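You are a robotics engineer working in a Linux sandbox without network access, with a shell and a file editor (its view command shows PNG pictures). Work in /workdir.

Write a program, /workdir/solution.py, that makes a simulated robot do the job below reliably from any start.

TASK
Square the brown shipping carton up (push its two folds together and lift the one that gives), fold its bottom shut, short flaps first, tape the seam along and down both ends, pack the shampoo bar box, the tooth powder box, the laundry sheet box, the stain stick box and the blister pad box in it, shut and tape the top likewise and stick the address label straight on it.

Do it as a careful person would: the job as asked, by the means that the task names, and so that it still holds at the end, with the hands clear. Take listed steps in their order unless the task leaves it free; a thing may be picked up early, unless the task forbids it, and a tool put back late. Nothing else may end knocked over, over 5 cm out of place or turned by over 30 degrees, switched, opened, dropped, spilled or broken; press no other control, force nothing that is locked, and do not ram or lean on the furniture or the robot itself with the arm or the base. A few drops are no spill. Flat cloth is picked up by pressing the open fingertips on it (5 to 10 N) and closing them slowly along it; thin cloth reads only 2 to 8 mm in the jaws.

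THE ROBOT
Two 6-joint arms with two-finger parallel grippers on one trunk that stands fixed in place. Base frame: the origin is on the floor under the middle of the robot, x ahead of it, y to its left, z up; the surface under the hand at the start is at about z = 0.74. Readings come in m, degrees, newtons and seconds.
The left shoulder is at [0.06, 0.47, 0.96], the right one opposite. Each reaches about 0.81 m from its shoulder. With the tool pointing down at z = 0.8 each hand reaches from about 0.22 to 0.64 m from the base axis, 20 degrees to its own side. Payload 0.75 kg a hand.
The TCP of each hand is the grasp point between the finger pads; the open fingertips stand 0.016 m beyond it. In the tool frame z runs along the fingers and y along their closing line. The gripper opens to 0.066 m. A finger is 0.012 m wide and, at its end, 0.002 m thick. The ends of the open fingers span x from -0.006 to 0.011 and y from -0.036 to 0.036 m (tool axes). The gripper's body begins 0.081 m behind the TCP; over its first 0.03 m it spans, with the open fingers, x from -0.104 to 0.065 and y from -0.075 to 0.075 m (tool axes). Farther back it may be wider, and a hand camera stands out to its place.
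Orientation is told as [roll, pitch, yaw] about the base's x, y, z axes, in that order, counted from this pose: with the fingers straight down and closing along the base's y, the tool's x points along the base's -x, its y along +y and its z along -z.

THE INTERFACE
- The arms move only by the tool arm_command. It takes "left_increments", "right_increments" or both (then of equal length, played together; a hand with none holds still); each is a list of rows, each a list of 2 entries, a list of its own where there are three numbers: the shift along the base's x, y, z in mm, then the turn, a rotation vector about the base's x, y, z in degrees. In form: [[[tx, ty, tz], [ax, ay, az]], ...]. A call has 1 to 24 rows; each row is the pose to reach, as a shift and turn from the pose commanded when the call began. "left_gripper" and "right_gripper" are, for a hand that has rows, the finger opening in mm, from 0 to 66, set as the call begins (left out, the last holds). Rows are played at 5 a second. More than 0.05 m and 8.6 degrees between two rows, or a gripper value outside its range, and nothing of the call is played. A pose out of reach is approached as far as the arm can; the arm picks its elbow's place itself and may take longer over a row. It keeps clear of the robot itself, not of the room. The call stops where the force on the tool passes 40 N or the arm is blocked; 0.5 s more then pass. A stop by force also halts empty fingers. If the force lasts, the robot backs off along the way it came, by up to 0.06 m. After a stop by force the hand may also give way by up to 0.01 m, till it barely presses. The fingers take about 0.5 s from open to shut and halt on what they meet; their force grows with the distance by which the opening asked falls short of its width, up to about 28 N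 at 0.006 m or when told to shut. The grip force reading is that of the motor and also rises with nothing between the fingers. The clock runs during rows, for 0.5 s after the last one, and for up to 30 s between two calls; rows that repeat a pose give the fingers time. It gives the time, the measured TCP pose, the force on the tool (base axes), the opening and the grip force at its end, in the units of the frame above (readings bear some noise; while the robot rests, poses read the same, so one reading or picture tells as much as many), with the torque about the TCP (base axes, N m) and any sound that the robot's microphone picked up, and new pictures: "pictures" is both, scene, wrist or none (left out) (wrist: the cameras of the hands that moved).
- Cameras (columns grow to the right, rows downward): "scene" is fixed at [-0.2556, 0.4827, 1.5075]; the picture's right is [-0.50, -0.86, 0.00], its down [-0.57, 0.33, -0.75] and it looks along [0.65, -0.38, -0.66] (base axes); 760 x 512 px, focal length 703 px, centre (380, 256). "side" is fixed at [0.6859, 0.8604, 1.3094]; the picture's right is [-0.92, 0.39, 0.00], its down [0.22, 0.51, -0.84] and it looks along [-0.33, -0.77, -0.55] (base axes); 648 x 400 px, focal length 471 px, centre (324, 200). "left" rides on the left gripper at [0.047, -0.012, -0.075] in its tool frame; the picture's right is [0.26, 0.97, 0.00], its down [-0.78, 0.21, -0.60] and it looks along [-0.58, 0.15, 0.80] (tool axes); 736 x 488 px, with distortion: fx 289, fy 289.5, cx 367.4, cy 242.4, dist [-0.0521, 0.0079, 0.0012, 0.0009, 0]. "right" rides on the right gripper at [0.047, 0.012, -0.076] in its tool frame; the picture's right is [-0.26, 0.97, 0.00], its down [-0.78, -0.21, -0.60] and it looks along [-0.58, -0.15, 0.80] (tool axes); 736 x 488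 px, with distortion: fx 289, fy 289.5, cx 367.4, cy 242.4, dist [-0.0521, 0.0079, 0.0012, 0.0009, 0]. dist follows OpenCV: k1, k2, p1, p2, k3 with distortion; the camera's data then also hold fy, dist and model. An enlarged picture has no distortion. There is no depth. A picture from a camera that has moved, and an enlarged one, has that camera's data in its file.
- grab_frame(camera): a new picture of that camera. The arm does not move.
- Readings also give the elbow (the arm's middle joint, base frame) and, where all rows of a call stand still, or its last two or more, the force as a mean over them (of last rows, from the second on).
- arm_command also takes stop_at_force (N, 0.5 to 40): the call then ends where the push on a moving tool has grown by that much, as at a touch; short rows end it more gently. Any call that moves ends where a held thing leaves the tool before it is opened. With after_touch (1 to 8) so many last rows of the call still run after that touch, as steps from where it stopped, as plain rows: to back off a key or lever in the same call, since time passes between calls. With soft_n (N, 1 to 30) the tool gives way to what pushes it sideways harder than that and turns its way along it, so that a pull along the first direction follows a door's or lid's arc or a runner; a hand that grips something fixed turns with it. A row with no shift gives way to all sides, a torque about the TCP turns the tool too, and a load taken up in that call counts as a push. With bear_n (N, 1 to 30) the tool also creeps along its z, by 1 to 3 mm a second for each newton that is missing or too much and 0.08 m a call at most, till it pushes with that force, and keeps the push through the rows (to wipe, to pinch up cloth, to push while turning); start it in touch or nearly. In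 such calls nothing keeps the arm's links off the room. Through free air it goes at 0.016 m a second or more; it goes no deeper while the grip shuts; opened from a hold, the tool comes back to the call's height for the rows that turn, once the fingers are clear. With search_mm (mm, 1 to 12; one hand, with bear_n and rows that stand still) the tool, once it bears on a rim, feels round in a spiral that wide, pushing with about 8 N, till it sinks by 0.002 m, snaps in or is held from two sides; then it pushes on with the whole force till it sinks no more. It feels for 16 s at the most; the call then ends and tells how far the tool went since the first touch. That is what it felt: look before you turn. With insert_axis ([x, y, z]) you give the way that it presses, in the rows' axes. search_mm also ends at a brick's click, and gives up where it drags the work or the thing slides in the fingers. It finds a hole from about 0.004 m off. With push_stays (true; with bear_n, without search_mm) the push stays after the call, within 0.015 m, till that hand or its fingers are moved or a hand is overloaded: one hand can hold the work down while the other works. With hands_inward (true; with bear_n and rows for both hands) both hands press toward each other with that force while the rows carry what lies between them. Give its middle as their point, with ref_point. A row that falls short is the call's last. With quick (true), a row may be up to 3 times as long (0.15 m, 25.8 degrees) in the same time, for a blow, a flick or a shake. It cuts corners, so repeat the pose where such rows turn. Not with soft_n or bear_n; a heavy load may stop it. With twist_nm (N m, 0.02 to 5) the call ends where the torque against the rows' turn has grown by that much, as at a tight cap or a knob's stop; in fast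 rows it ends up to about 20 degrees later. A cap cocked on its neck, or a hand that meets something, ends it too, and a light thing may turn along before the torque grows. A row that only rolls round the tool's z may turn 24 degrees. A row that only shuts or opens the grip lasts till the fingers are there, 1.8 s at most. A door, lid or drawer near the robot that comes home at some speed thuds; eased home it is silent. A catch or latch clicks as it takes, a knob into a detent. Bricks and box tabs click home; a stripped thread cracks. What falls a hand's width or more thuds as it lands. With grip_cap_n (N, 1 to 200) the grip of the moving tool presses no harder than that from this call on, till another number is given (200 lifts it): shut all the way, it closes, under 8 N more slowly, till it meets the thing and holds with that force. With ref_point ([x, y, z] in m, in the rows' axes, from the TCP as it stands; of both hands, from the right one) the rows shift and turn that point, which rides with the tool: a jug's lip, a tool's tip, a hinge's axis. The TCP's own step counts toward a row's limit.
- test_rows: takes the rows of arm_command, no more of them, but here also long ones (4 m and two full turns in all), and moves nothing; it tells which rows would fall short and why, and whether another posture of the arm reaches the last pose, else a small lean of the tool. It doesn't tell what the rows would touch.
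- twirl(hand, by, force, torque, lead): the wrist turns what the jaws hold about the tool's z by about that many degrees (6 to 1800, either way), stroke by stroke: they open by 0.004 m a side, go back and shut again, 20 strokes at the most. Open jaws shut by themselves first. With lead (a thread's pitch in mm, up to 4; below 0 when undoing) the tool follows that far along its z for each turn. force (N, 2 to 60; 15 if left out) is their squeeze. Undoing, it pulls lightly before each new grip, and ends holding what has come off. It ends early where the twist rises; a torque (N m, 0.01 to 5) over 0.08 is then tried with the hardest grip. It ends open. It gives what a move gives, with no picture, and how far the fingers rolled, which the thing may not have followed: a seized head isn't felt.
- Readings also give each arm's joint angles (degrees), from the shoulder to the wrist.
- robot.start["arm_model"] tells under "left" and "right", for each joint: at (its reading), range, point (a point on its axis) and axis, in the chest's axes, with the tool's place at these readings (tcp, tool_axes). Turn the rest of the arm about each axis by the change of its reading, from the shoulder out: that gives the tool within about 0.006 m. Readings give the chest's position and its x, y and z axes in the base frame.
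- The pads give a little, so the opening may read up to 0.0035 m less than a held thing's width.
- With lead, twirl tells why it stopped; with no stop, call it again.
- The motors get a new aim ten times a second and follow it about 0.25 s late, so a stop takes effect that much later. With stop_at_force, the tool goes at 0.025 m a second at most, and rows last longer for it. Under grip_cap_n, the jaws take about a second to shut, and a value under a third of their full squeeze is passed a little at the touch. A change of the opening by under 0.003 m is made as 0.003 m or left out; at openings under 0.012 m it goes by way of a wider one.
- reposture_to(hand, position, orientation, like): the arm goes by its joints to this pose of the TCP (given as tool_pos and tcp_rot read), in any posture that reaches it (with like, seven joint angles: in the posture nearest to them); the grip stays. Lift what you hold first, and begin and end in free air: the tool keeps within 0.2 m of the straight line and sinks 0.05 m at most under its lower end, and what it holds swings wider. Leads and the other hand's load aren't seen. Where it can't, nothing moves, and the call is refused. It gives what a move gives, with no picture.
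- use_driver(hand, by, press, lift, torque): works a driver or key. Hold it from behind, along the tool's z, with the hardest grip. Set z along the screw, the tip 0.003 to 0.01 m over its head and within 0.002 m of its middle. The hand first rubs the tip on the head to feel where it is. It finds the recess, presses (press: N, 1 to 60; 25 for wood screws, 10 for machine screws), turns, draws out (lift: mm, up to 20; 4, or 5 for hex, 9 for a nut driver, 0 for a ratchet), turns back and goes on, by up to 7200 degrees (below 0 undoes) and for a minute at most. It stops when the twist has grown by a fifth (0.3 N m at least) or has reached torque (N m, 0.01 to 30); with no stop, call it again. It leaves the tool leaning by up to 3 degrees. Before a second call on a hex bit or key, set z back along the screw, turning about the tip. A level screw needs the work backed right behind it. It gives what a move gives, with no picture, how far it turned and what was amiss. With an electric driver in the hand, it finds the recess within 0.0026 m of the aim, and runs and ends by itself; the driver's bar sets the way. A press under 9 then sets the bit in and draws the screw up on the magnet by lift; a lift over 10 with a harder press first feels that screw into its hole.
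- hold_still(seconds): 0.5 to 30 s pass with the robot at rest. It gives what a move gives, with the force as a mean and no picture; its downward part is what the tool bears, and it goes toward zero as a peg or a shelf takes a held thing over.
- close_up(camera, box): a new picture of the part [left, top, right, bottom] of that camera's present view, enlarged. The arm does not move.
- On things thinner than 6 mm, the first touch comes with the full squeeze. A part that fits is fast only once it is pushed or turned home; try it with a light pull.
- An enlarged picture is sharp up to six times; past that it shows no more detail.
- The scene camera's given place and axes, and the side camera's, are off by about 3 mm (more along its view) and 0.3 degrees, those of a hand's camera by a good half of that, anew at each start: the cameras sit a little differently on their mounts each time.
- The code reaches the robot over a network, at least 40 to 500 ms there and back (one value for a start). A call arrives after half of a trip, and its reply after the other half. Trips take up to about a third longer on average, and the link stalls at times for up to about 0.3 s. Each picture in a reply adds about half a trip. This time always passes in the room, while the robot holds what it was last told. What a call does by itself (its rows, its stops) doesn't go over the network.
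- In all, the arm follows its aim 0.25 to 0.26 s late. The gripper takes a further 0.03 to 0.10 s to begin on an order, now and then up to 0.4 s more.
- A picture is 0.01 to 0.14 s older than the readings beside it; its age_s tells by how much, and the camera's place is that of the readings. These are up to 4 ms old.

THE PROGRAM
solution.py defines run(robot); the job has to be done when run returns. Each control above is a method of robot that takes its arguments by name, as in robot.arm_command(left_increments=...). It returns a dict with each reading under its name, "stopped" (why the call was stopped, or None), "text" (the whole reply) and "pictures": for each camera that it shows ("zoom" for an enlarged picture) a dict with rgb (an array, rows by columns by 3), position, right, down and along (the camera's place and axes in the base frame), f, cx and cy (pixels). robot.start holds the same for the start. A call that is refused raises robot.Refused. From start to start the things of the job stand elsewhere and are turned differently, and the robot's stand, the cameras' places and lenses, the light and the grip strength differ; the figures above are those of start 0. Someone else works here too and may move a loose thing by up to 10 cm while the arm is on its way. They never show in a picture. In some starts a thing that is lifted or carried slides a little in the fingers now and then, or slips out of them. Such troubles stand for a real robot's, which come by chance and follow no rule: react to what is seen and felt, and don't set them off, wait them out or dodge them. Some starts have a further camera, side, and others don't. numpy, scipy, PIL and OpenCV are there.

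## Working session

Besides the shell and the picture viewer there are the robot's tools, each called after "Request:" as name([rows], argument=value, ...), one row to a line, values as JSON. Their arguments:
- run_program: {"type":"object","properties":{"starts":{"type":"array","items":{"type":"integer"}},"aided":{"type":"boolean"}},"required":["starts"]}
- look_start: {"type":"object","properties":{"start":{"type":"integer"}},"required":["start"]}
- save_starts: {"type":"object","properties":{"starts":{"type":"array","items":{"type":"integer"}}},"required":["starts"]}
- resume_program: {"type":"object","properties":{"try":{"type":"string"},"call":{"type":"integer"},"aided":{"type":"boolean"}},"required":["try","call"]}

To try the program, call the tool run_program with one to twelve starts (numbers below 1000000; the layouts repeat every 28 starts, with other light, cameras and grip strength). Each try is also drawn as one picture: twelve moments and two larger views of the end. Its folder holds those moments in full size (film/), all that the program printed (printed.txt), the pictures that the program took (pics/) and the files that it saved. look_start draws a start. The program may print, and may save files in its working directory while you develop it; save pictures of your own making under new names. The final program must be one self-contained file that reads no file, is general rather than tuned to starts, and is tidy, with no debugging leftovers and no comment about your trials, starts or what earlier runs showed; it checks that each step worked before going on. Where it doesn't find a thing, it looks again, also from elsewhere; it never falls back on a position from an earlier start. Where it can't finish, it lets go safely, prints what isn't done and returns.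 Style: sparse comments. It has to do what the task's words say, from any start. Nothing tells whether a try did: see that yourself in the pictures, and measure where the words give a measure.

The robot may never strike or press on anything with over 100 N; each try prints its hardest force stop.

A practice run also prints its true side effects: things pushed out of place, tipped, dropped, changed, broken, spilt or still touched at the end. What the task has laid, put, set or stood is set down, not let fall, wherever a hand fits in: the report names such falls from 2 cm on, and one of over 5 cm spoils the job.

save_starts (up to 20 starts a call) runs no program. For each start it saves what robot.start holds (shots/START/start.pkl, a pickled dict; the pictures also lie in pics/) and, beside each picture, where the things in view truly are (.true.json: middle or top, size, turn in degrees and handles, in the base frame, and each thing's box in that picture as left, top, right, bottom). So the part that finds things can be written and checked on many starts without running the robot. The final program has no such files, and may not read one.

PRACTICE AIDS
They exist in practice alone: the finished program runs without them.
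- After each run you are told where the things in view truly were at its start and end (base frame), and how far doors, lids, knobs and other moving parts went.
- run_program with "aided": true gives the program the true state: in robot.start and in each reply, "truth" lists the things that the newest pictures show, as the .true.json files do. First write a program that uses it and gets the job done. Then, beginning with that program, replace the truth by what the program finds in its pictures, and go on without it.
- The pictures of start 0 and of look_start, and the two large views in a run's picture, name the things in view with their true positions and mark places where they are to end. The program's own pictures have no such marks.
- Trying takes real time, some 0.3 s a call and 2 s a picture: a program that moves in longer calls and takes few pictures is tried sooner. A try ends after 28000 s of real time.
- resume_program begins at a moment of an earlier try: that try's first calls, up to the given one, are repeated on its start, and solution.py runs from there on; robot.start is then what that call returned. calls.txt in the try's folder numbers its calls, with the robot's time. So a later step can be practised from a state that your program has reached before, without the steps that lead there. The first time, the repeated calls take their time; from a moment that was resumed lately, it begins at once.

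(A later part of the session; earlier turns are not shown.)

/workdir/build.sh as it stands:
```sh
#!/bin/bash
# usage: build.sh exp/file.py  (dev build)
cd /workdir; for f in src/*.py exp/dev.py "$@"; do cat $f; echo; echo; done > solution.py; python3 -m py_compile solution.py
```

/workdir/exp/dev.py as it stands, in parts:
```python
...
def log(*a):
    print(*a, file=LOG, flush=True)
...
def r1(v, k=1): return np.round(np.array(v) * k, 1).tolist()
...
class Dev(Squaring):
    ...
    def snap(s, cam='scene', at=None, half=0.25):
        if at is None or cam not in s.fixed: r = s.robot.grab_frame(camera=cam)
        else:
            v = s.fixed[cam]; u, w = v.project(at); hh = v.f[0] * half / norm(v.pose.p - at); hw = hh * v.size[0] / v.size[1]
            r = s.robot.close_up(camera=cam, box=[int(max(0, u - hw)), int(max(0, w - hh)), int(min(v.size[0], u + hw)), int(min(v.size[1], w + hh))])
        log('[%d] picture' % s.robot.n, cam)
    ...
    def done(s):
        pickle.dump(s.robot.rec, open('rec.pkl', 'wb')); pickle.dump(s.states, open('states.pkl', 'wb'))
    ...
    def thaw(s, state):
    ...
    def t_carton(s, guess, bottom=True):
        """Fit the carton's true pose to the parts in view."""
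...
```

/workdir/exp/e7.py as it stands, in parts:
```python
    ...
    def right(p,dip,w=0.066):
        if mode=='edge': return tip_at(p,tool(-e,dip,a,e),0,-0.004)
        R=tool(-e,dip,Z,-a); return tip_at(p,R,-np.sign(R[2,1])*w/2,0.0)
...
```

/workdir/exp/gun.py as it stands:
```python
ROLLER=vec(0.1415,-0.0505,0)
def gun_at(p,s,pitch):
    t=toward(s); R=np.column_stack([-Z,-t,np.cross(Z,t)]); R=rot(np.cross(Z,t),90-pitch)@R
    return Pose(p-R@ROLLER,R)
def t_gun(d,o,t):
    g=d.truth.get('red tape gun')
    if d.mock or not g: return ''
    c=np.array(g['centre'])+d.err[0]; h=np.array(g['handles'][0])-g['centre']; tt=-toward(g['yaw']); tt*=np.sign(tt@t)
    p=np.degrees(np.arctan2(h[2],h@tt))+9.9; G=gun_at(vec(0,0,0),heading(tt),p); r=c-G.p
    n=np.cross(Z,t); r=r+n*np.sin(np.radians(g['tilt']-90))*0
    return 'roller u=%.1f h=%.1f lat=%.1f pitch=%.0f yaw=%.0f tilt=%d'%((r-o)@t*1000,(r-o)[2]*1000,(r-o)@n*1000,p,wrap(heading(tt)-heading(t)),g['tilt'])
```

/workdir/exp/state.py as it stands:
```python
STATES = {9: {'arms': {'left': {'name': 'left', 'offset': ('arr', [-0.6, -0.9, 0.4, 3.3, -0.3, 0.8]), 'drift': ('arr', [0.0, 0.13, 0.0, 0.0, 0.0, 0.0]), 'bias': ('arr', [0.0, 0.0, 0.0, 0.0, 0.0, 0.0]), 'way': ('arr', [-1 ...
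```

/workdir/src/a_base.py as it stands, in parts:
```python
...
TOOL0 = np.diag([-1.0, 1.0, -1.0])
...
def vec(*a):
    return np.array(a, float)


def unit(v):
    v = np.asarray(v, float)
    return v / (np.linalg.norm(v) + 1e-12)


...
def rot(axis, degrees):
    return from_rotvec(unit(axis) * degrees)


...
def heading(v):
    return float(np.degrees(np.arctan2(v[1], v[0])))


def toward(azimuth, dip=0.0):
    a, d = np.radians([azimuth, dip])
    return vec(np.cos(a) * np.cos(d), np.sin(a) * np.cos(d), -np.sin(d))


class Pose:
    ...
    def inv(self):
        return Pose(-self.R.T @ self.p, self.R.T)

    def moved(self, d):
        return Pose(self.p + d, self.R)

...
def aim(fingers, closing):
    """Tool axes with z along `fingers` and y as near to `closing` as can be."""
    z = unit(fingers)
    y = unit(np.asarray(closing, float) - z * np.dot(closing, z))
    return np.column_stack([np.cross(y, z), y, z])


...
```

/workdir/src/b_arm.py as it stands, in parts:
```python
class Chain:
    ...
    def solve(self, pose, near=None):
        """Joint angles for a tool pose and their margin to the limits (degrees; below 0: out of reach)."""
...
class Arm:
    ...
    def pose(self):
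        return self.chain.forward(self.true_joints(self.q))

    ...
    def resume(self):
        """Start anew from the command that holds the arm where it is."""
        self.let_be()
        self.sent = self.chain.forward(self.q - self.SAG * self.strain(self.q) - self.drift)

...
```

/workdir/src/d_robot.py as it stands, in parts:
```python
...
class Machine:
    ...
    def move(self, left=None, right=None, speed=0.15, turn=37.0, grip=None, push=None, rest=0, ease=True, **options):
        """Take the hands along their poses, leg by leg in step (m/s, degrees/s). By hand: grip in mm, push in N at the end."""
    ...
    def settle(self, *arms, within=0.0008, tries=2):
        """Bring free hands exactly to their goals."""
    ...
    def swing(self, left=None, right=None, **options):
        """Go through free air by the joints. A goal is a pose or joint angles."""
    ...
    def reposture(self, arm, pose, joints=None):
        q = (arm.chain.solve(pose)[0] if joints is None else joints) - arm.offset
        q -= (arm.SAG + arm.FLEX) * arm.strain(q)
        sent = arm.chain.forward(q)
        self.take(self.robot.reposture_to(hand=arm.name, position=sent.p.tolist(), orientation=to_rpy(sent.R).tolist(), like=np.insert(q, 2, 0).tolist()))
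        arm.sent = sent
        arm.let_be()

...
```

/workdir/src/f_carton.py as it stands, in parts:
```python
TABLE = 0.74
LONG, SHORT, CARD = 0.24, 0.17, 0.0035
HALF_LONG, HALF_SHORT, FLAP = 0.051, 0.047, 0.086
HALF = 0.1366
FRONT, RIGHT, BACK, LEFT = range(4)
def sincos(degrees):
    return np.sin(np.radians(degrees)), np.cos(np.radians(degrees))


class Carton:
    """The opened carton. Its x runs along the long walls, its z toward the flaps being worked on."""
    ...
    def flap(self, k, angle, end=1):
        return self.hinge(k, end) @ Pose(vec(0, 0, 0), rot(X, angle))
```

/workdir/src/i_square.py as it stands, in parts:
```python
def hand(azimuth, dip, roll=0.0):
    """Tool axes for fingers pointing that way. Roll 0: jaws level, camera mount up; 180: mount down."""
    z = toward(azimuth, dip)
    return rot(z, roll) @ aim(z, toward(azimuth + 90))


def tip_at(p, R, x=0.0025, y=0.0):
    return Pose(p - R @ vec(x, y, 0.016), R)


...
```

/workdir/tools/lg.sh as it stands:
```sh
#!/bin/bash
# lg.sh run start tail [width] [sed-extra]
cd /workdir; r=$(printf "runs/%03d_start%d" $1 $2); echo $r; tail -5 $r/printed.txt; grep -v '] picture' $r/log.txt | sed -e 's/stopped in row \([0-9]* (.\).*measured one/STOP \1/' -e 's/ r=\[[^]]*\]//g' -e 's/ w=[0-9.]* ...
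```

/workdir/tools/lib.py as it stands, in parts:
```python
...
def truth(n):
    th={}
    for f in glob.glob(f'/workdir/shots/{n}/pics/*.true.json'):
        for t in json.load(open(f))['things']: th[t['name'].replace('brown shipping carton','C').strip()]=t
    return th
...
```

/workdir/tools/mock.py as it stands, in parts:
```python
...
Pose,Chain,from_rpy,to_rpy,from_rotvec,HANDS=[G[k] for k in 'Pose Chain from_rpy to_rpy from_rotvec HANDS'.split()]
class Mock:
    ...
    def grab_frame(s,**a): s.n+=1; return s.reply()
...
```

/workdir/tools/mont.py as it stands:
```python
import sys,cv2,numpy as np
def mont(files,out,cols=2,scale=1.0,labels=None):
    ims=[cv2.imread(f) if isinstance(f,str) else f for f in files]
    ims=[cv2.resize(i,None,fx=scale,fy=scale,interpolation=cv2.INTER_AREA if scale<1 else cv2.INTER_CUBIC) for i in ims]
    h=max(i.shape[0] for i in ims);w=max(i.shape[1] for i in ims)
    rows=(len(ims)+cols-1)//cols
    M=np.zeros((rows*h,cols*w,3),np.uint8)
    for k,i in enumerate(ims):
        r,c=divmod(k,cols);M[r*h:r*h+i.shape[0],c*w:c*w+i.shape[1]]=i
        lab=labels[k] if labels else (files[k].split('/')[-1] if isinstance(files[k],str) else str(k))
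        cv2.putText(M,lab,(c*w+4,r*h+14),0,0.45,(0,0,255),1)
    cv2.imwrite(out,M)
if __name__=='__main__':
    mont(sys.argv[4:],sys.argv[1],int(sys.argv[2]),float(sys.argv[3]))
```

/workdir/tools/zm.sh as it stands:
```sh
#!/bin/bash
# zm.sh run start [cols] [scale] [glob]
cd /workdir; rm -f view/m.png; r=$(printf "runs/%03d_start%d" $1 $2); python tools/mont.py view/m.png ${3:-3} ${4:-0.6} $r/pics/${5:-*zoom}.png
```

Request:
resume_program(try="028_start9", call=83, aided=true)

```text
start 9: the program ran to its end; ended at 187 s after 30 calls; force stops 0; side effects: wj carton back bottom is still touched; wj gun is still touched; picture: runs/033_start9/film.png
truly, at the start (base frame, m): brown shipping carton middle [0.447, 0.091, 0.742], turned -94.0 degrees; shampoo bar box middle [0.374, 0.376, 0.757], turned -178.0 degrees; brown shipping carton inside top [0.402, 0.095, 0.828], turned -94.0 degrees; tooth powder box middle [0.51, 0.356, 0.758], turned -23.0 degrees; laundry sheet box middle [0.598, 0.466, 0.755], turned 5.0 degrees; stain stick box middle [0.545, 0.561, 0.756], turned -170.0 degrees; blister pad box middle [0.732, 0.308, 0.753], turned -6.0 degrees; address label middle [0.538, -0.456, 0.815], turned -97.0 degrees; brown shipping carton back bottom flap middle [0.34, -0.071, 0.752], turned to 0.0 degrees (shut 90.0, open 0.0); brown shipping carton right bottom flap middle [0.341, -0.106, 0.745], turned to -0.0 degrees (shut 90.0, open 0.0); brown shipping carton front bottom flap middle [0.353, 0.098, 0.742], turned to 0.0 degrees (shut 90.0, open 0.0); brown shipping carton back wall middle [0.434, -0.078, 0.752], turned to 178.0 degrees (shut 90.0, open 0.0); brown shipping carton left bottom flap middle [0.36,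 0.133, 0.749], turned to 0.0 degrees (shut 90.0, open 0.0); brown shipping carton left wall middle [0.449, 0.126, 0.749], turned to 2.0 degrees (shut 90.0, open 0.0); brown shipping carton back top flap middle [0.527, -0.085, 0.752], turned to 0.0 degrees (shut 90.0, open 0.0); brown shipping carton front top flap middle [0.54, 0.084, 0.742], turned to 0.0 degrees (shut 90.0, open 0.0)
truly, at the end (base frame, m): brown shipping carton middle [0.34, 0.001, 0.876], turned -75.0 degrees; shampoo bar box middle [0.374, 0.376, 0.757], turned -178.0 degrees; brown shipping carton inside top [0.424, 0.024, 0.921], turned -75.0 degrees; tooth powder box middle [0.51, 0.356, 0.758], turned -23.0 degrees; laundry sheet box middle [0.598, 0.466, 0.755], turned 5.0 degrees; stain stick box middle [0.545, 0.561, 0.756], turned -170.0 degrees; blister pad box middle [0.732, 0.308, 0.753], turned -6.0 degrees; address label middle [0.538, -0.456, 0.815], turned -97.0 degrees; brown shipping carton left bottom flap middle [0.403, 0.103, 0.923], turned to 90.0 degrees (shut 90.0, open 0.0); brown shipping carton back bottom flap middle [0.464, 0.042, 0.927], turned to 90.3 degrees (shut 90.0, open 0.0); brown shipping carton front bottom flap middle [0.352, 0.004, 0.968], turned to 17.4 degrees (shut 90.0, open 0.0); red tape gun middle [0.393, -0.214, 1.031], turned 73.0 degrees; brown shipping carton left wall middle [0.39, 0.144, 0.876], turned to 92.1 degrees (shut 90.0, open 0.0); brown shipping carton back wall middle [0.505, 0.053, 0.876], turned to 87.9 degrees (shut 90.0, open 0.0); brown shipping carton right bottom flap middle [0.442, -0.049, 0.923], turned to 90.0 degrees (shut 90.0, open 0.0); brown shipping carton right wall middle [0.455, -0.09, 0.876], turned to 92.1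 degrees (shut 90.0, open 0.0)
truly, parts that move: brown shipping carton back bottom flap turns from 90 (shut) to 0 (open) degrees: 0 at the start, 0 to 90.3 on the way, 90.3 at the end; brown shipping carton right bottom flap turns from 90 (shut) to 0 (open) degrees: -0 at the start, -0 to 90 on the way, 90 at the end; brown shipping carton front bottom flap turns from 90 (shut) to 0 (open) degrees: 0 at the start, 0 to 26.4 on the way, 17.4 at the end; brown shipping carton back wall turns from 90 (shut) to 0 (open) degrees: 178 at the start, 87.9 to 178 on the way, 87.9 at the end; brown shipping carton left bottom flap turns from 90 (shut) to 0 (open) degrees: 0 at the start, 0 to 90 on the way, 90 at the end; brown shipping carton left wall turns from 90 (shut) to 0 (open) degrees: 2 at the start, 2 to 92.1 on the way, 92.1 at the end; brown shipping carton back top flap turns from 90 (shut) to 0 (open) degrees: 0 at the start, 0 to 0 on the way, 0 at the end; brown shipping carton front top flap turns from 90 (shut) to 0 (open) degrees: 0 at the start, -0.7 to 1.6 on the way, 1 at the end
```

```bash
cd /workdir; tools/lg.sh 33 9 60 210; tools/zm.sh 33 9 3 0.55
```

```text
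runs/033_start9
carton [403.6, -21.7, 875.7] yaw -96.2 z [0. 0. 1.] th 89.9 parts 10 res 1.6 bbf=23.3 fbf=21.6 ftf=-1.5 lbf=83.6 lw=89.9 rbf=83.9 C=[317, -12, 876]/-96/90
0.02499999990629961
[89] t=143.7 | l [469 52 1088] d=[5.7 -0.0 13.3] F=[-10 7 -4] | r [304 -65 1095] d=[-7.9 6.8 14.0] F=[-3 -6 -3] # bbf=23.3 fbf=21.6 lbf=83.6 lw=89.9 rbf=83.9 C=[317 -12 876]/-96/90
[90] t=145.1 | l [468 51 1019] d=[5.3 -0.5 14.1] F=[2 -1 2] | r [303 -65 1025] d=[-9.2 6.7 14.4] F=[0 0 2] # bbf=23.3 fbf=21.6 lbf=83.6 lw=89.9 rbf=83.9 C=[317 -12 876]/-96/90
[91] front t=148.0 | r [362 -68 956] d=[-11.0 9.7 15.1] F=[-2 -1 5] # bbf=24.6 fbf=24.3 ftf=-0.7 lbf=84.0 lw=89.9 rbf=84.0 C=[364 -33 876]/-85/90
[92] back t=150.7 | l [422 60 965] d=[12.7 2.5 19.2] F=[0 1 5] # bbf=72.5 fbf=26.4 ftf=1.6 lbf=88.4 lw=88.9 rbf=89.1 C=[360 -37 876]/-75/90
[93] hold t=152.6 | l [415 60 955] d=[5.7 2.7 8.6] F=[1 1 6] # bbf=88.7 fbf=26.3 ftf=1.6 lbf=89.6 lw=88.9 rbf=89.7 C=[361 -37 876]/-75/90
[95] t=154.3 | r [367 -112 1035] d=[-5.8 5.8 13.9] F=[1 2 -4] # bbf=89.3 fbf=24.4 ftf=1.6 lbf=89.7 lw=88.9 rbf=89.7 C=[361 -37 876]/-75/90
[96] t=157.3 | r [394 -293 1014] d=[-6.5 7.3 13.9] F=[-5 -2 -2] # bbf=90.0 fbf=24.4 ftf=1.0 lbf=89.7 lw=88.9 rbf=89.7 C=[361 -37 876]/-75/90
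{'name': 'red tape gun', 'centre': [0.574, -0.251, 0.769], 'size': [0.307, 0.125, 0.058], 'yaw': 8.0, 'tilt': 0, 'foot_top_z': [0.74, 0.798], 'handles': [[0.484, -0.28, 0.769]]}
[98] reposture t=159.6 | r [501 -283 903] d=[-0.0 -0.0 -0.0] F=[1 1 4] # bbf=90.2 fbf=24.4 ftf=1.0 lbf=89.9 lw=88.9 rbf=89.7 C=[361 -37 876]/-75/90
[99] t=161.3 | r [498 -283 799] d=[-1.1 -0.0 3.2] F=[-2 -2 4] # bbf=90.3 fbf=24.4 ftf=1.0 lbf=90.0 lw=88.9 rbf=89.7 C=[361 -37 876]/-75/90
[100] t=162.2 | r [500 -282 796] d=[0.9 1.2 0.4] F=[-4 -2 3] # bbf=90.3 fbf=24.4 ftf=1.0 lbf=90.0 lw=88.9 rbf=89.7 C=[361 -37 876]/-75/90
[101] t=163.7 | r [500 -282 767] d=[1.6 1.3 1.3] F=[-4 -3 4] # bbf=90.3 fbf=24.4 ftf=1.0 lbf=90.0 lw=88.9 rbf=89.7 C=[361 -37 876]/-75/90
[102] t=165.5 | r [501 -282 767] d=[2.4 1.3 1.2] F=[-4 -2 5] # bbf=90.3 fbf=24.4 ftf=1.0 lbf=90.0 lw=88.9 rbf=89.7 C=[361 -37 876]/-75/90
[103] lift t=169.2 | r [497 -281 1033] d=[-1.8 2.1 -3.0] F=[2 2 -9] # bbf=90.3 fbf=24.3 ftf=1.0 lbf=90.0 lw=88.9 rbf=90.0 C=[361 -37 876]/-75/90
[104] reposture t=172.0 | r [379 -191 1164] d=[-0.0 -0.0 -0.0] F=[-8 -1 -9] # bbf=90.1 fbf=13.3 ftf=1.0 lbf=89.8 lw=92.1 rbf=89.8 C=[341 1 876]/-75/90
[105] above t=173.3 | r [385 -141 1124] d=[0.1 -1.8 1.1] F=[-7 -4 -6] # bbf=90.1 fbf=15.3 ftf=1.0 lbf=89.9 lw=92.1 rbf=89.9 C=[341 1 876]/-75/90
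roller u=-15.1 h=18.8 lat=17.6 pitch=45 yaw=-9 tilt=89 [-0.23, 0.23, 0.15]
[106] down t=174.9 | r [384 -139 1107] d=[-0.3 -0.2 1.6] F=[1 0 1] # bbf=90.3 fbf=16.0 ftf=1.0 lbf=90.0 lw=92.1 rbf=90.0 C=[341 1 876]/-75/90
roller u=-28.1 h=10.6 lat=20.9 pitch=41 yaw=-10 tilt=87 [-0.08, 0.06, 0.13]
[107] down t=176.4 | r [384 -138 1097] d=[-0.6 0.4 4.4] F=[0 -2 2] # bbf=90.3 fbf=16.9 ftf=1.0 lbf=90.0 lw=92.1 rbf=90.0 C=[341 1 876]/-75/90
roller u=-39.9 h=12.1 lat=22.1 pitch=37 yaw=-10 tilt=85 [0.05, 0.04, 0.22]
[108] down t=177.9 | r [383 -138 1093] d=[-1.2 1.2 7.7] F=[2 -1 6] # bbf=90.3 fbf=15.4 ftf=1.0 lbf=90.0 lw=92.1 rbf=90.0 C=[341 1 876]/-75/90
roller u=-43.9 h=11.1 lat=20.0 pitch=35 yaw=-9 tilt=85 [0.29, 0.07, 0.23]
[109] press t=179.5 | r [385 -139 1088] d=[-0.1 0.1 3.6] F=[-5 -2 2] # bbf=90.3 fbf=13.5 ftf=1.0 lbf=90.0 lw=92.1 rbf=90.0 C=[341 1 876]/-75/90
roller u=-50.5 h=12.3 lat=20.9 pitch=32 yaw=-8 tilt=86 [0.78, -0.21, -0.24]
[110] roll t=182.8 | r [377 -208 1084] d=[0.3 0.3 -1.1] F=[8 3 1] # bbf=90.3 fbf=13.0 ftf=1.0 lbf=90.0 lw=92.1 rbf=90.0 C=[339 0 876]/-75/90
roller u=22.5 h=10.1 lat=35.2 pitch=32 yaw=-14 tilt=79 [0.51, -0.27, -0.2]
[112] roll t=186.3 | r [370 -280 1078] d=[0.4 -2.2 -7.5] F=[10 2 -4] # bbf=90.3 fbf=17.4 ftf=1.0 lbf=90.0 lw=92.1 rbf=90.0 C=[340 1 876]/-75/90
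roller u=135.0 h=-37.1 lat=21.2 pitch=47 yaw=-11 tilt=84 [-0.2, 0.04, -0.17]
```

View /workdir/view/m.png

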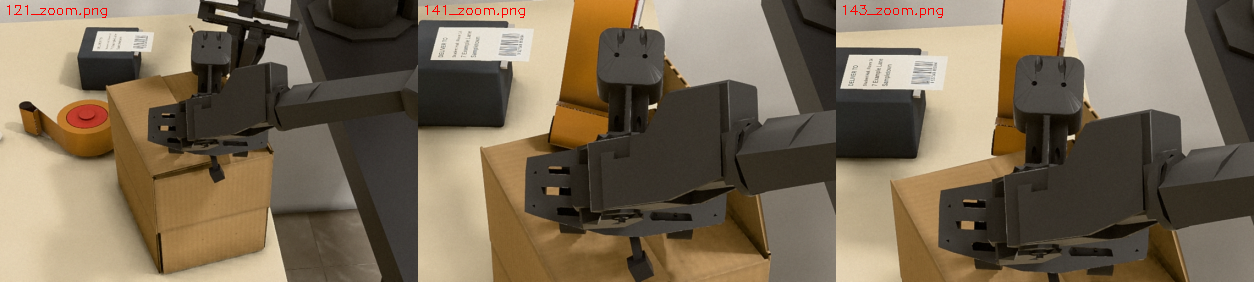

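```bash
cd /workdir; grep -o "^\[1[01][0-9]\].*| r.*w=[0-9.]*" runs/033_start9/log.txt | sed -e 's/t=.*w=/w=/' | tr '\n' ' '; cat > exp/e20.py <<'E'
def in_hand(d):
    g=d.truth.get('red tape gun')
    if d.mock or not g: return ''
    c=np.array(g['centre'])+d.err[0]; h=np.array(g['handles'][0])-g['centre']
    P=d.right.pose; x=unit(-h)
    a=P.R.T@x
    return 'centre in hand %s handle dir: dip %.1f side %.1f'%(r1(P.inv()@c,1000),np.degrees(np.arctan2(-a[0],a[2])),np.degrees(np.arcsin(a[1])))
def run(robot):
    d=Dev(robot); d.err=(vec(-0.0036,-0.0026,0),0); L,Rt=d.left,d.right
    try:
        if not d.mock: d.thaw(STATES[9]); L.resume(); Rt.resume()
        else: d.reposture(L,Pose([0.45,0.1,1.05],hand(-96,33,180))); d.reposture(Rt,Pose([0.35,-0.15,1.05],hand(84,33,180)))
        c=d.t_carton(Carton(Pose([0.404,-0.022,TABLE+HALF],rot(Z,-96)),90)); t=c.pose.R[:,0]; s=heading(t)
        on=lambda k,u,phi,r,out: c.flap(k,phi)@vec(u*(1 if k==BACK else -1),CARD+out+0.003*sincos(phi)[1],r)
        front=lambda phi,out=0,up=0: tip_at(on(FRONT,0.025,phi,0.066,out)+up*Z,hand(s+165,50,0))
        back=lambda phi,out=0,up=0: tip_at(on(BACK,-0.025,phi,0.066,out)+up*Z,hand(s-15,50,0))
        d.swing(back(22,0.015,0.07),front(22,0.015,0.07),grip={'left':0,'right':0}); d.move(back(22,0.015),front(22,0.015))
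        for a,b in((22,55),(55,93)): d.move(*zip(*[(back(p),front(p)) for p in np.linspace(a,b,4)]),speed=0.05,tag='long')
        c=d.t_carton(c); t=c.pose.R[:,0]; s=heading(t)
        hold=lambda u,h: tip_at(c.pose@vec(u,0,HALF_LONG+CARD+h),hand(s,40,0),0.0075)
        d.move([hold(-0.04,0.006),hold(-0.08,0.006),hold(-0.08,0)],grip={'left':50},speed=0.05,tag='straddle'); L.point=vec(0.0075,0,0.016)
        d.move(push={'left':-14*Z},tag='hold')
        d.move(right=Rt.goal.moved(0.08*Z-0.04*Y))
        d.swing(right=Pose([0.4,-0.3,1.0],TOOL0),grip={'right':66}); d.robot.grab_frame(camera='right'); d.snap('scene',c.pose.p,0.22)
        T_=d.truth['red tape gun'] if not d.mock else dict(centre=[0.574,-0.251],yaw=8); log(T_)
        G=Pose([*T_['centre'][:2],0.769],rot(Z,T_['yaw'])).moved(d.err[0]); d.keep['G']=G
        grasp=lambda al: Pose([-0.075,-0.019,-0.003],aim(toward(0,al),Y))
        P=G@grasp(48); g=grasp(32)
        P0=P.moved(0.13*Z); d.reposture(Rt,P0,Rt.chain.solve(P0,vec(0,0,0,0,-30,0))[0])
        d.move(right=P.moved(0.03*Z)); d.settle(Rt,tries=1)
        d.move(right=P,speed=0.05)
        d.move(grip={'right':0},rest=3); log(in_hand(d))
        Rt.load=[(-3.4*Z,g.inv()@vec(0.02,0,0))]; Rt.point=g.inv()@ROLLER
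        d.move(right=P.moved(0.12*Z),speed=0.1,tag='lift'); log(in_hand(d)); d.snap('right')
        o=c.pose@vec(0,0,HALF_LONG+0.003)
        T=lambda u,h,pitch: gun_at(o+u*t+h*Z,s,pitch)@g
        def look(u=None):
            if u is not None: d.snap('right')
            log(t_gun(d,o,t),d.robot.last['right_ft_torque'],Rt.width); log(in_hand(d))
        d.move(right=Pose(P.p+0.3*Z-0.05*Y,P.R)); log(in_hand(d))
        d.reposture(Rt,T(0.12,0.10,30)); look(); d.move(right=T(-0.02,0.03,35),tag='above'); look(0)
    finally: d.done()
E
./build.sh exp/state.py exp/gun.py exp/e20.py; python tools/mock.py 9
```

```text
[100]  w=88.9 [101]  w=88.9 [102]  w=88.9 [103] lift w=88.9 [104] reposture w=92.1 [105] above w=92.1 [106] down w=92.1 [107] down w=92.1 [108] down w=92.1 [109] press w=92.1 [110] roll w=92.1 [112] roll w=92.1 call 3 row 23 left ['limit 1 q=[ 35.  50.  16.  41.  97. -49.]']
call 4 row 0 left ['limit 0 q=[ 36.  52.  13.  40.  98. -54.]']
call 5 row 0 left ['limit -0 q=[ 36.  54.  11.  39.  98. -64.]']
call 6 row 0 left ['limit -0 q=[ 37.  58.  11.  39.  94. -66.]']
start 9 calls 24 t 45
```

Request:
resume_program(try="028_start9", call=83, aided=true)

```text
start 9: the program ran to its end; ended at 177 s after 28 calls; force stops 0; side effects: wj carton back bottom is still touched; wj carton front bottom is still touched; wj gun is still touched; picture: runs/034_start9/film.png
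truly, at the start (base frame, m): brown shipping carton middle [0.447, 0.091, 0.742], turned -94.0 degrees; shampoo bar box middle [0.374, 0.376, 0.757], turned -178.0 degrees; brown shipping carton inside top [0.402, 0.095, 0.828], turned -94.0 degrees; tooth powder box middle [0.51, 0.356, 0.758], turned -23.0 degrees; laundry sheet box middle [0.598, 0.466, 0.755], turned 5.0 degrees; stain stick box middle [0.545, 0.561, 0.756], turned -170.0 degrees; blister pad box middle [0.732, 0.308, 0.753], turned -6.0 degrees; address label middle [0.538, -0.456, 0.815], turned -97.0 degrees; brown shipping carton back bottom flap middle [0.34, -0.071, 0.752], turned to 0.0 degrees (shut 90.0, open 0.0); brown shipping carton right bottom flap middle [0.341, -0.106, 0.745], turned to -0.0 degrees (shut 90.0, open 0.0); brown shipping carton front bottom flap middle [0.353, 0.098, 0.742], turned to 0.0 degrees (shut 90.0, open 0.0); brown shipping carton back wall middle [0.434, -0.078, 0.752], turned to 178.0 degrees (shut 90.0, open 0.0); brown shipping carton left bottom flap middle [0.36, 0.133, 0.749], turned to 0.0 degrees (shut 90.0, open 0.0); brown shipping carton left wall middle [0.449, 0.126, 0.749], turned to 2.0 degrees (shut 90.0, open 0.0); brown shipping carton back top flap middle [0.527, -0.085, 0.752], turned to 0.0 degrees (shut 90.0, open 0.0); brown shipping carton front top flap middle [0.54, 0.084, 0.742], turned to 0.0 degrees (shut 90.0, open 0.0)
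truly, at the end (base frame, m): brown shipping carton middle [0.321, -0.022, 0.876], turned -86.0 degrees; shampoo bar box middle [0.374, 0.376, 0.757], turned -178.0 degrees; brown shipping carton inside top [0.408, -0.017, 0.921], turned -86.0 degrees; tooth powder box middle [0.51, 0.356, 0.758], turned -23.0 degrees; laundry sheet box middle [0.598, 0.466, 0.755], turned 5.0 degrees; stain stick box middle [0.545, 0.561, 0.756], turned -170.0 degrees; blister pad box middle [0.732, 0.308, 0.753], turned -6.0 degrees; address label middle [0.538, -0.456, 0.815], turned -97.0 degrees; brown shipping carton left bottom flap middle [0.403, 0.062, 0.923], turned to 90.0 degrees (shut 90.0, open 0.0); brown shipping carton left wall middle [0.4, 0.105, 0.876], turned to 89.9 degrees (shut 90.0, open 0.0); brown shipping carton back bottom flap middle [0.451, -0.014, 0.927], turned to 90.3 degrees (shut 90.0, open 0.0); brown shipping carton front bottom flap middle [0.364, -0.02, 0.927], turned to 90.3 degrees (shut 90.0, open 0.0); red tape gun middle [0.409, -0.08, 1.078], turned 97.0 degrees; brown shipping carton back wall middle [0.495, -0.011, 0.876], turned to 90.1 degrees (shut 90.0, open 0.0); brown shipping carton right bottom flap middle [0.413, -0.095, 0.923], turned to 90.0 degrees (shut 90.0, open 0.0); brown shipping carton left top flap middle [0.4, 0.105, 0.787], turned to -0.0 degrees (shut 90.0, open 0.0)
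truly, parts that move: brown shipping carton back bottom flap turns from 90 (shut) to 0 (open) degrees: 0 at the start, 0 to 90.3 on the way, 90.3 at the end; brown shipping carton right bottom flap turns from 90 (shut) to 0 (open) degrees: -0 at the start, -0 to 90 on the way, 90 at the end; brown shipping carton front bottom flap turns from 90 (shut) to 0 (open) degrees: 0 at the start, 0 to 90.3 on the way, 90.3 at the end; brown shipping carton back wall turns from 90 (shut) to 0 (open) degrees: 178 at the start, 90.1 to 178 on the way, 90.1 at the end; brown shipping carton left bottom flap turns from 90 (shut) to 0 (open) degrees: 0 at the start, 0 to 90 on the way, 90 at the end; brown shipping carton left wall turns from 90 (shut) to 0 (open) degrees: 2 at the start, 2 to 89.9 on the way, 89.9 at the end; brown shipping carton back top flap turns from 90 (shut) to 0 (open) degrees: 0 at the start, 0 to 0.2 on the way, 0.2 at the end; brown shipping carton front top flap turns from 90 (shut) to 0 (open) degrees: 0 at the start, -0.7 to 1.4 on the way, -0.7 at the end
```

```bash
cd /workdir; tools/lg.sh 34 9 60 210; tools/zm.sh 34 9 3 0.55 '1[0-9][0-9]_[zr]*'
```

```text
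runs/034_start9
carton [403.6, -21.7, 875.7] yaw -96.2 z [0. 0. 1.] th 89.9 parts 10 res 1.6 bbf=23.3 fbf=21.6 ftf=-1.5 lbf=83.6 lw=89.9 rbf=83.9 C=[317, -12, 876]/-96/90
[89] t=143.5 | l [460 24 1082] d=[-0.0 -0.0 -0.0] F=[-3 3 0] | r [315 -66 1071] d=[-0.0 -0.0 -0.0] F=[-4 -6 -2] # bbf=23.3 fbf=21.6 lbf=83.6 lw=89.9 rbf=83.9 C=[317 -12 876]/-96/90 || left hand out of reach app
[90] t=145.0 | l [475 8 994] d=[-10.6 7.9 -15.4] F=[-2 1 1] | r [317 -46 1008] d=[2.7 1.4 -1.3] F=[0 -1 2] # bbf=23.5 fbf=21.6 lbf=83.6 lw=89.9 rbf=84.0 C=[315 -12 876]/-96/90
[91] long t=147.0 | l [466 18 996] d=[26.3 13.3 13.2] F=[21 -10 9] | r [337 -32 991] d=[-23.9 21.3 8.7] F=[-13 -6 10] # bbf=27.9 fbf=27.9 ftf=1.4 lbf=84.5 lw=89.9 rbf=84.5 C=[319 -8 876]/-91/90
[92] long t=148.9 | l [436 7 947] d=[11.1 1.0 6.7] F=[7 -1 15] | r [372 -43 947] d=[-3.3 11.3 6.8] F=[-2 2 10] # bbf=90.3 fbf=90.3 ftf=-0.7 lbf=90.0 lw=89.8 rbf=90.0 C=[326 -22 876]/-88/90
carton [413.0, -18.8, 875.4] yaw -87.7 z [0. 0. 1.] th 89.8 parts 10 res 2.2 bbf=90.3 fbf=90.3 ftf=-0.7 lbf=90.0 lw=89.8 rbf=90.0 C=[326, -22, 876]/-88/90
[95] straddle t=152.0 | l [412 62 947] d=[5.4 -3.9 1.0] F=[2 -1 9] # bbf=89.1 fbf=90.3 ftf=-0.7 lbf=90.0 lw=89.9 rbf=90.0 C=[321 -22 876]/-86/90
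[96] hold t=153.8 | l [412 61 953] d=[5.9 -5.2 6.7] F=[5 -2 21] # bbf=90.3 fbf=90.3 ftf=-0.7 lbf=90.0 lw=89.9 rbf=90.0 C=[321 -22 876]/-86/90
[97] t=155.3 | r [378 -92 1018] d=[2.2 2.4 -2.8] F=[2 2 -5] # bbf=90.3 fbf=90.3 ftf=-0.7 lbf=90.0 lw=89.9 rbf=90.0 C=[321 -22 876]/-86/90
[98] t=158.4 | r [403 -297 996] d=[2.7 2.6 -3.6] F=[-6 -2 -2] # bbf=90.3 fbf=90.3 ftf=-0.7 lbf=90.0 lw=89.9 rbf=90.0 C=[321 -22 876]/-86/90
{'name': 'red tape gun', 'centre': [0.574, -0.251, 0.769], 'size': [0.307, 0.125, 0.058], 'yaw': 8.0, 'tilt': 0, 'foot_top_z': [0.74, 0.798], 'handles': [[0.484, -0.28, 0.769]]}
[101] reposture t=160.9 | r [501 -283 903] d=[-0.0 -0.0 -0.0] F=[0 0 2] # bbf=90.3 fbf=90.3 ftf=-0.7 lbf=90.0 lw=89.9 rbf=90.0 C=[321 -22 876]/-86/90
[102] t=162.6 | r [500 -284 799] d=[1.2 -1.0 2.7] F=[-2 -1 4] # bbf=90.3 fbf=90.3 ftf=-0.7 lbf=90.0 lw=89.9 rbf=90.0 C=[321 -22 876]/-86/90
[103] t=163.4 | r [498 -281 796] d=[-0.5 1.5 0.2] F=[1 -1 3] # bbf=90.3 fbf=90.3 ftf=-0.7 lbf=90.0 lw=89.9 rbf=90.0 C=[321 -22 876]/-86/90
[104] t=165.1 | r [498 -280 768] d=[-0.9 2.4 1.8] F=[-4 -2 5] # bbf=90.3 fbf=90.3 ftf=-0.7 lbf=90.0 lw=89.9 rbf=90.0 C=[321 -22 876]/-86/90
[105] t=167.0 | r [499 -280 768] d=[0.1 2.5 1.7] F=[-3 -3 3] # bbf=90.3 fbf=90.3 ftf=-0.7 lbf=90.0 lw=89.9 rbf=90.0 C=[321 -22 876]/-86/90
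centre in hand [-56.8, 17.2, 50.1] handle dir: dip 47.6 side 9.6
[106] lift t=169.0 | r [496 -282 885] d=[-2.6 1.2 -1.4] F=[2 0 -9] # bbf=90.3 fbf=90.3 ftf=-0.7 lbf=90.0 lw=89.9 rbf=90.0 C=[321 -22 876]/-86/90
centre in hand [-43.4, 20.3, 68.1] handle dir: dip 28.1 side 10.8
[108] t=171.3 | r [499 -333 1064] d=[-0.2 0.2 -2.2] F=[3 2 -9] # bbf=90.3 fbf=90.3 ftf=-0.7 lbf=90.0 lw=89.9 rbf=90.0 C=[321 -22 876]/-86/90
centre in hand [-44.4, 20.5, 66.5] handle dir: dip 28.7 side 10.8
[109] reposture t=174.5 | r [415 -312 1166] d=[-0.0 -0.0 -0.0] F=[-11 1 -8] # bbf=90.3 fbf=90.3 ftf=-0.7 lbf=90.0 lw=89.9 rbf=90.0 C=[321 -22 876]/-86/90
roller u=114.5 h=97.9 lat=-12.8 pitch=30 yaw=4 tilt=92 [-0.51, -0.12, -0.2] 0.0217
centre in hand [-41.5, 20.2, 69.2] handle dir: dip 28.1 side 10.7
[110] above t=176.6 | r [410 -160 1108] d=[-1.9 0.6 -0.9] F=[-11 -4 -8] # bbf=90.3 fbf=90.3 ftf=-0.7 lbf=90.0 lw=89.9 rbf=90.0 C=[321 -22 876]/-86/90
roller u=-24.4 h=25.3 lat=-13.6 pitch=36 yaw=5 tilt=92 [-0.31, 0.07, 0.17] 0.0217
centre in hand [-40.9, 20.7, 69.5] handle dir: dip 28.2 side 10.1
```

View /workdir/view/m.png

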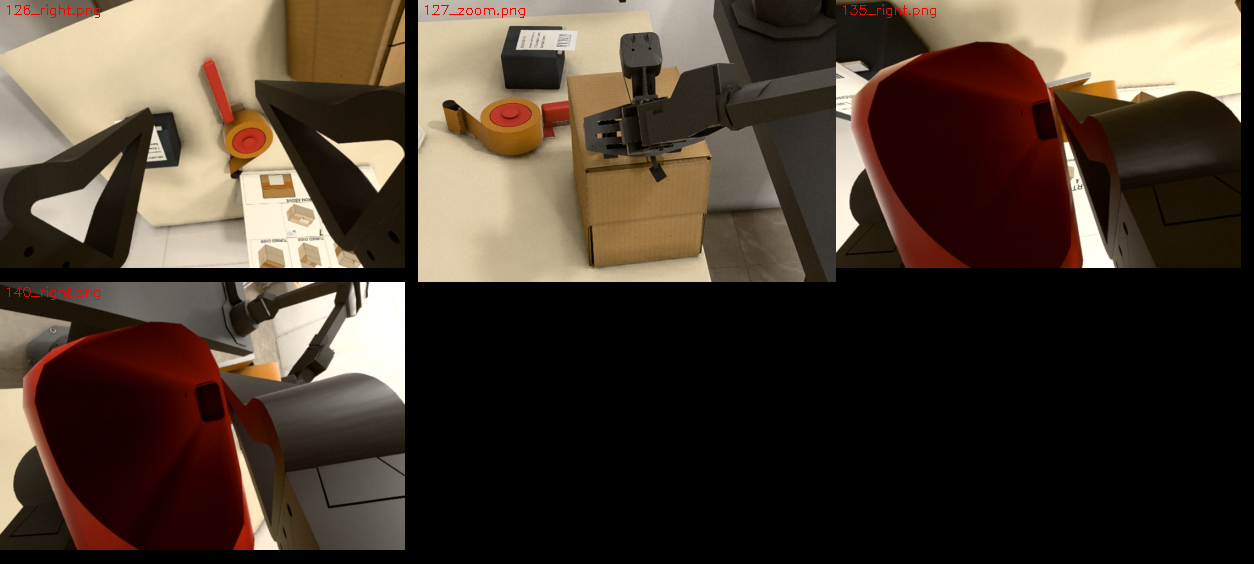

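```bash
cd /workdir; tools/lg.sh 27 9 16 190 's/ l \[[^]]*\]/ l/;s/ r \[[^]]*\]/ r/'; tools/lg.sh 28 9 14 200 's/ l \[[^]]*\]/ l/;s/ r \[[^]]*\]/ r/'; tools/lg.sh 29 9 40 200 's/ l \[[^]]*\]/ l/;s/ r \[[^]]*\]/ r/' | grep long
```

```text
runs/027_start9
[74] short 55 t=149.8 | l d=[-0.4 0.3 2.8] F=[2 -2 -4] | r d=[-0.4 -0.1 -1.3] F=[5 5 -2] # bbf=-1.5 fbf=-1.4 ftf=-1.3 lbf=71.0 lw=87.7 rbf=69.9 C=[320 -4 876]/-105/90
[75] t=151.2 | l d=[-0.3 0.3 2.0] F=[10 -7 0] | r d=[-1.3 -0.9 1.3] F=[2 1 -5] # bbf=-1.5 fbf=-1.4 ftf=-1.3 lbf=71.0 lw=87.7 rbf=69.9 C=[320 -4 876]/-105/90
[76] t=152.7 | r d=[-2.5 0.3 0.4] F=[0 0 4] # bbf=-1.5 fbf=-1.4 ftf=-1.3 lbf=71.0 lw=87.7 rbf=69.9 C=[320 -4 876]/-105/90
[77] down t=155.2 | l d=[9.7 2.8 20.5] F=[4 5 20] | r d=[0.8 1.8 5.3] F=[1 -1 6] # bbf=-1.5 fbf=1.9 ftf=-1.3 lbf=79.5 lw=88.1 rbf=91.4 C=[322 -6 876]/-105/90
[78] narrow t=157.0 | r d=[-0.1 2.1 3.1] F=[-6 -2 3] # bbf=-0.9 fbf=0.6 ftf=-1.3 lbf=100.4 lw=89.2 rbf=93.1 C=[315 -9 876]/-105/90
[79] twist 20 t=159.4 | r d=[-1.7 1.1 2.9] F=[6 2 -3] # bbf=5.4 ftf=-1.3 lbf=101.3 lw=89.5 rbf=92.0 C=[316 -10 876]/-105/90
[80] twist 40 t=161.8 | r d=[0.1 -0.1 5.0] F=[5 1 1] # bbf=21.6 fbf=-0.6 ftf=-1.3 lbf=108.1 lw=92.1 rbf=96.7 C=[317 -13 878]/-107/89
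[81] twist 60 t=164.1 | r d=[3.2 0.3 13.9] F=[0 -3 18] # bbf=42.2 fbf=-0.5 ftf=-1.3 lbf=115.4 lw=92.2 rbf=96.8 C=[332 -5 884]/-110/89
[84] t=167.7 | l d=[0.4 -0.3 0.5] F=[0 0 3] # bbf=41.6 btf=3.3 fbf=-0.5 ftf=-1.3 lbf=88.7 lw=92.2 rbf=96.8 rtf=-2.9 C=[333 -5 884]/-110/89
[85] front 40 t=170.1 | l d=[-12.5 -5.9 2.2] F=[-9 10 2] # bbf=42.0 btf=6.4 fbf=11.1 ftf=-1.3 lbf=88.7 lw=92.2 rbf=96.0 rtf=-1.2 C=[353 0 890]/-116/90
[86] front 90 t=172.4 | l d=[-21.9 -12.9 8.1] F=[-8 5 10] # bbf=42.8 btf=16.0 fbf=13.5 ftf=-6.1 lbf=88.7 lw=92.2 rbf=95.3 rtf=-1.2 C=[390 -9 886]/-124/91
[87] front 115 t=174.4 | l d=[-5.0 -7.3 19.3] F=[-4 6 18] # bbf=42.3 btf=16.8 fbf=7.2 ftf=-6.3 lbf=88.7 lw=92.2 rbf=89.2 rtf=-1.2 C=[402 -10 876]/-128/91
[89] t=176.1 | l d=[-11.9 -2.8 -6.0] F=[-6 5 -1] # bbf=42.9 btf=16.8 fbf=7.3 ftf=-1.3 lbf=88.5 lw=91.7 rbf=89.2 rtf=-1.2 C=[400 -6 880]/-128/92
[90] t=177.1 | r d=[25.3 -24.6 17.6] F=[2 -11 17] # bbf=38.9 btf=13.6 fbf=6.2 ftf=-1.3 lbf=88.6 lw=91.7 rbf=89.5 rtf=-1.2 C=[404 -4 877]/-129/91
[91] out t=179.2 | r d=[9.2 -9.3 4.3] F=[7 3 -1] # bbf=44.9 btf=13.6 fbf=0.5 lbf=84.7 lw=87.7 rbf=88.8 rtf=-1.2 C=[379 -41 876]/-141/87
carton [431.4, -110.0, 880.6] yaw -140.8 z [-0.03 0.04 1. ] th 87.7 parts 10 res 1.6 bbf=44.9 btf=13.6 fbf=0.5 lbf=84.7 lw=87.7 rbf=88.8 rtf=-1.2 C=[379, -41, 876]/-141/87
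runs/028_start9
carton [404.8, -27.7, 875.8] yaw -104.2 z [-0. -0. 1.] th 87.7 parts 10 res 1.5 bbf=-1.5 fbf=-1.4 ftf=-1.3 lbf=66.6 lw=87.7 rbf=66.0 C=[321, -3, 876]/-104/90
[68] t=112.5 | l d=[-0.5 0.8 1.1] F=[-13 7 -3] | r d=[-0.9 -0.3 -0.2] F=[5 5 0] # bbf=-1.5 fbf=-1.4 ftf=0.7 lbf=66.6 lw=87.7 rbf=66.0 C=[321 -3 876]/-104/90
[69] down t=115.0 | l d=[0.8 -0.1 4.4] F=[2 0 4] | r d=[-1.7 2.5 1.8] F=[0 1 4] # bbf=-1.5 fbf=-1.4 ftf=0.7 lbf=92.5 lw=87.8 rbf=95.0 C=[321 -3 876]/-104/90
[70] narrow t=116.8 | l d=[0.3 1.3 3.0] F=[-11 6 1] | r d=[0.2 0.7 2.6] F=[5 4 -2] # bbf=-0.9 fbf=-1.1 ftf=1.0 lbf=91.8 lw=87.7 rbf=93.2 C=[320 -3 876]/-103/90
[71] twist 20 t=119.3 | l d=[0.5 0.8 4.5] F=[11 -6 -2] | r d=[0.9 -0.0 2.9] F=[-5 -4 3] # bbf=6.3 fbf=5.9 ftf=0.8 lbf=89.8 lw=87.7 rbf=92.6 C=[321 -4 876]/-103/90
[72] twist 45 t=121.9 | l d=[2.8 4.2 7.8] F=[6 1 4] | r d=[6.7 -2.0 8.3] F=[-5 -6 12] # bbf=27.9 fbf=27.7 ftf=-1.5 lbf=91.3 lw=87.7 rbf=95.3 C=[324 -8 876]/-100/90
[74] twist 60 t=124.3 | l d=[-8.2 -7.4 10.0] F=[5 -6 4] | r d=[3.8 2.4 10.5] F=[0 2 13] # bbf=39.6 fbf=38.5 ftf=-1.5 lbf=91.3 lw=87.7 rbf=94.5 C=[317 -19 877]/-95/90
[75] twist 75 t=126.4 | l d=[-14.7 -16.6 16.6] F=[5 -13 23] | r d=[-5.0 10.4 16.3] F=[-9 6 35] # bbf=48.1 fbf=43.8 ftf=-1.5 lbf=101.0 lw=87.7 rbf=122.4 C=[310 -27 876]/-91/90
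[76] twist 90 t=127.5 STOP 3 (r | l d=[-0.0 -0.0 -0.0] F=[-4 4 3] | r d=[-0.0 -0.0 -0.0] F=[8 0 0] # bbf=50.8 fbf=48.4 ftf=-1.5 lbf=128.0 lw=87.1 rbf=129.0 C=[313 -33 877]/-88/90
[78] back t=131.6 | l d=[0.1 -3.7 11.9] F=[-8 4 1] | r d=[-7.2 5.8 12.1] F=[8 5 -4] # bbf=24.5 fbf=21.6 ftf=-1.5 lbf=88.1 lw=91.9 rbf=88.0 C=[314 -27 889]/-92/91
[79] out t=133.5 | l d=[4.6 -1.1 13.4] F=[9 -5 -3] | r d=[-7.8 5.8 11.9] F=[6 4 -3] # bbf=23.3 fbf=21.6 ftf=-1.5 lbf=83.6 lw=89.9 rbf=83.9 C=[317 -12 876]/-96/90
[80] t=134.9 | l d=[5.0 -0.0 13.4] F=[1 -1 -4] | r d=[-6.8 4.6 12.0] F=[2 1 -4] # bbf=23.3 fbf=21.6 ftf=-1.5 lbf=83.6 lw=89.9 rbf=83.9 C=[317 -12 876]/-96/90
carton [403.6, -21.7, 875.7] yaw -96.2 z [0. 0. 1.] th 89.9 parts 10 res 1.6 bbf=23.3 fbf=21.6 ftf=-1.5 lbf=83.6 lw=89.9 rbf=83.9 C=[317, -12, 876]/-96/90
[98] long 40 t=157.2 | l d=[24.4 12.5 19.4] F=[-2 9 2] | r d=[-5.2 4.0 21.0] F=[-6 -9 5] # bbf=24.6 btf=2.3 fbf=25.0 ftf=1.3 lbf=83.9 lw=89.9 rbf=83.9 C=[358 -90 876]/-33/90
[99] long 70 t=159.1 | l d=[19.4 7.6 19.5] F=[3 1 9] | r d=[-4.2 5.7 20.8] F=[-6 -8 4] # bbf=50.9 fbf=56.2 ftf=1.3 lbf=87.7 lw=90.0 rbf=87.8 C=[352 -97 876]/-33/90
[100] long 100 t=161.0 | l d=[23.8 8.8 22.7] F=[5 1 8] | r d=[-4.8 7.0 22.6] F=[-1 -3 7] # bbf=81.5 fbf=84.4 ftf=1.3 lbf=89.4 lw=90.0 rbf=89.4 C=[352 -97 876]/-33/90
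```

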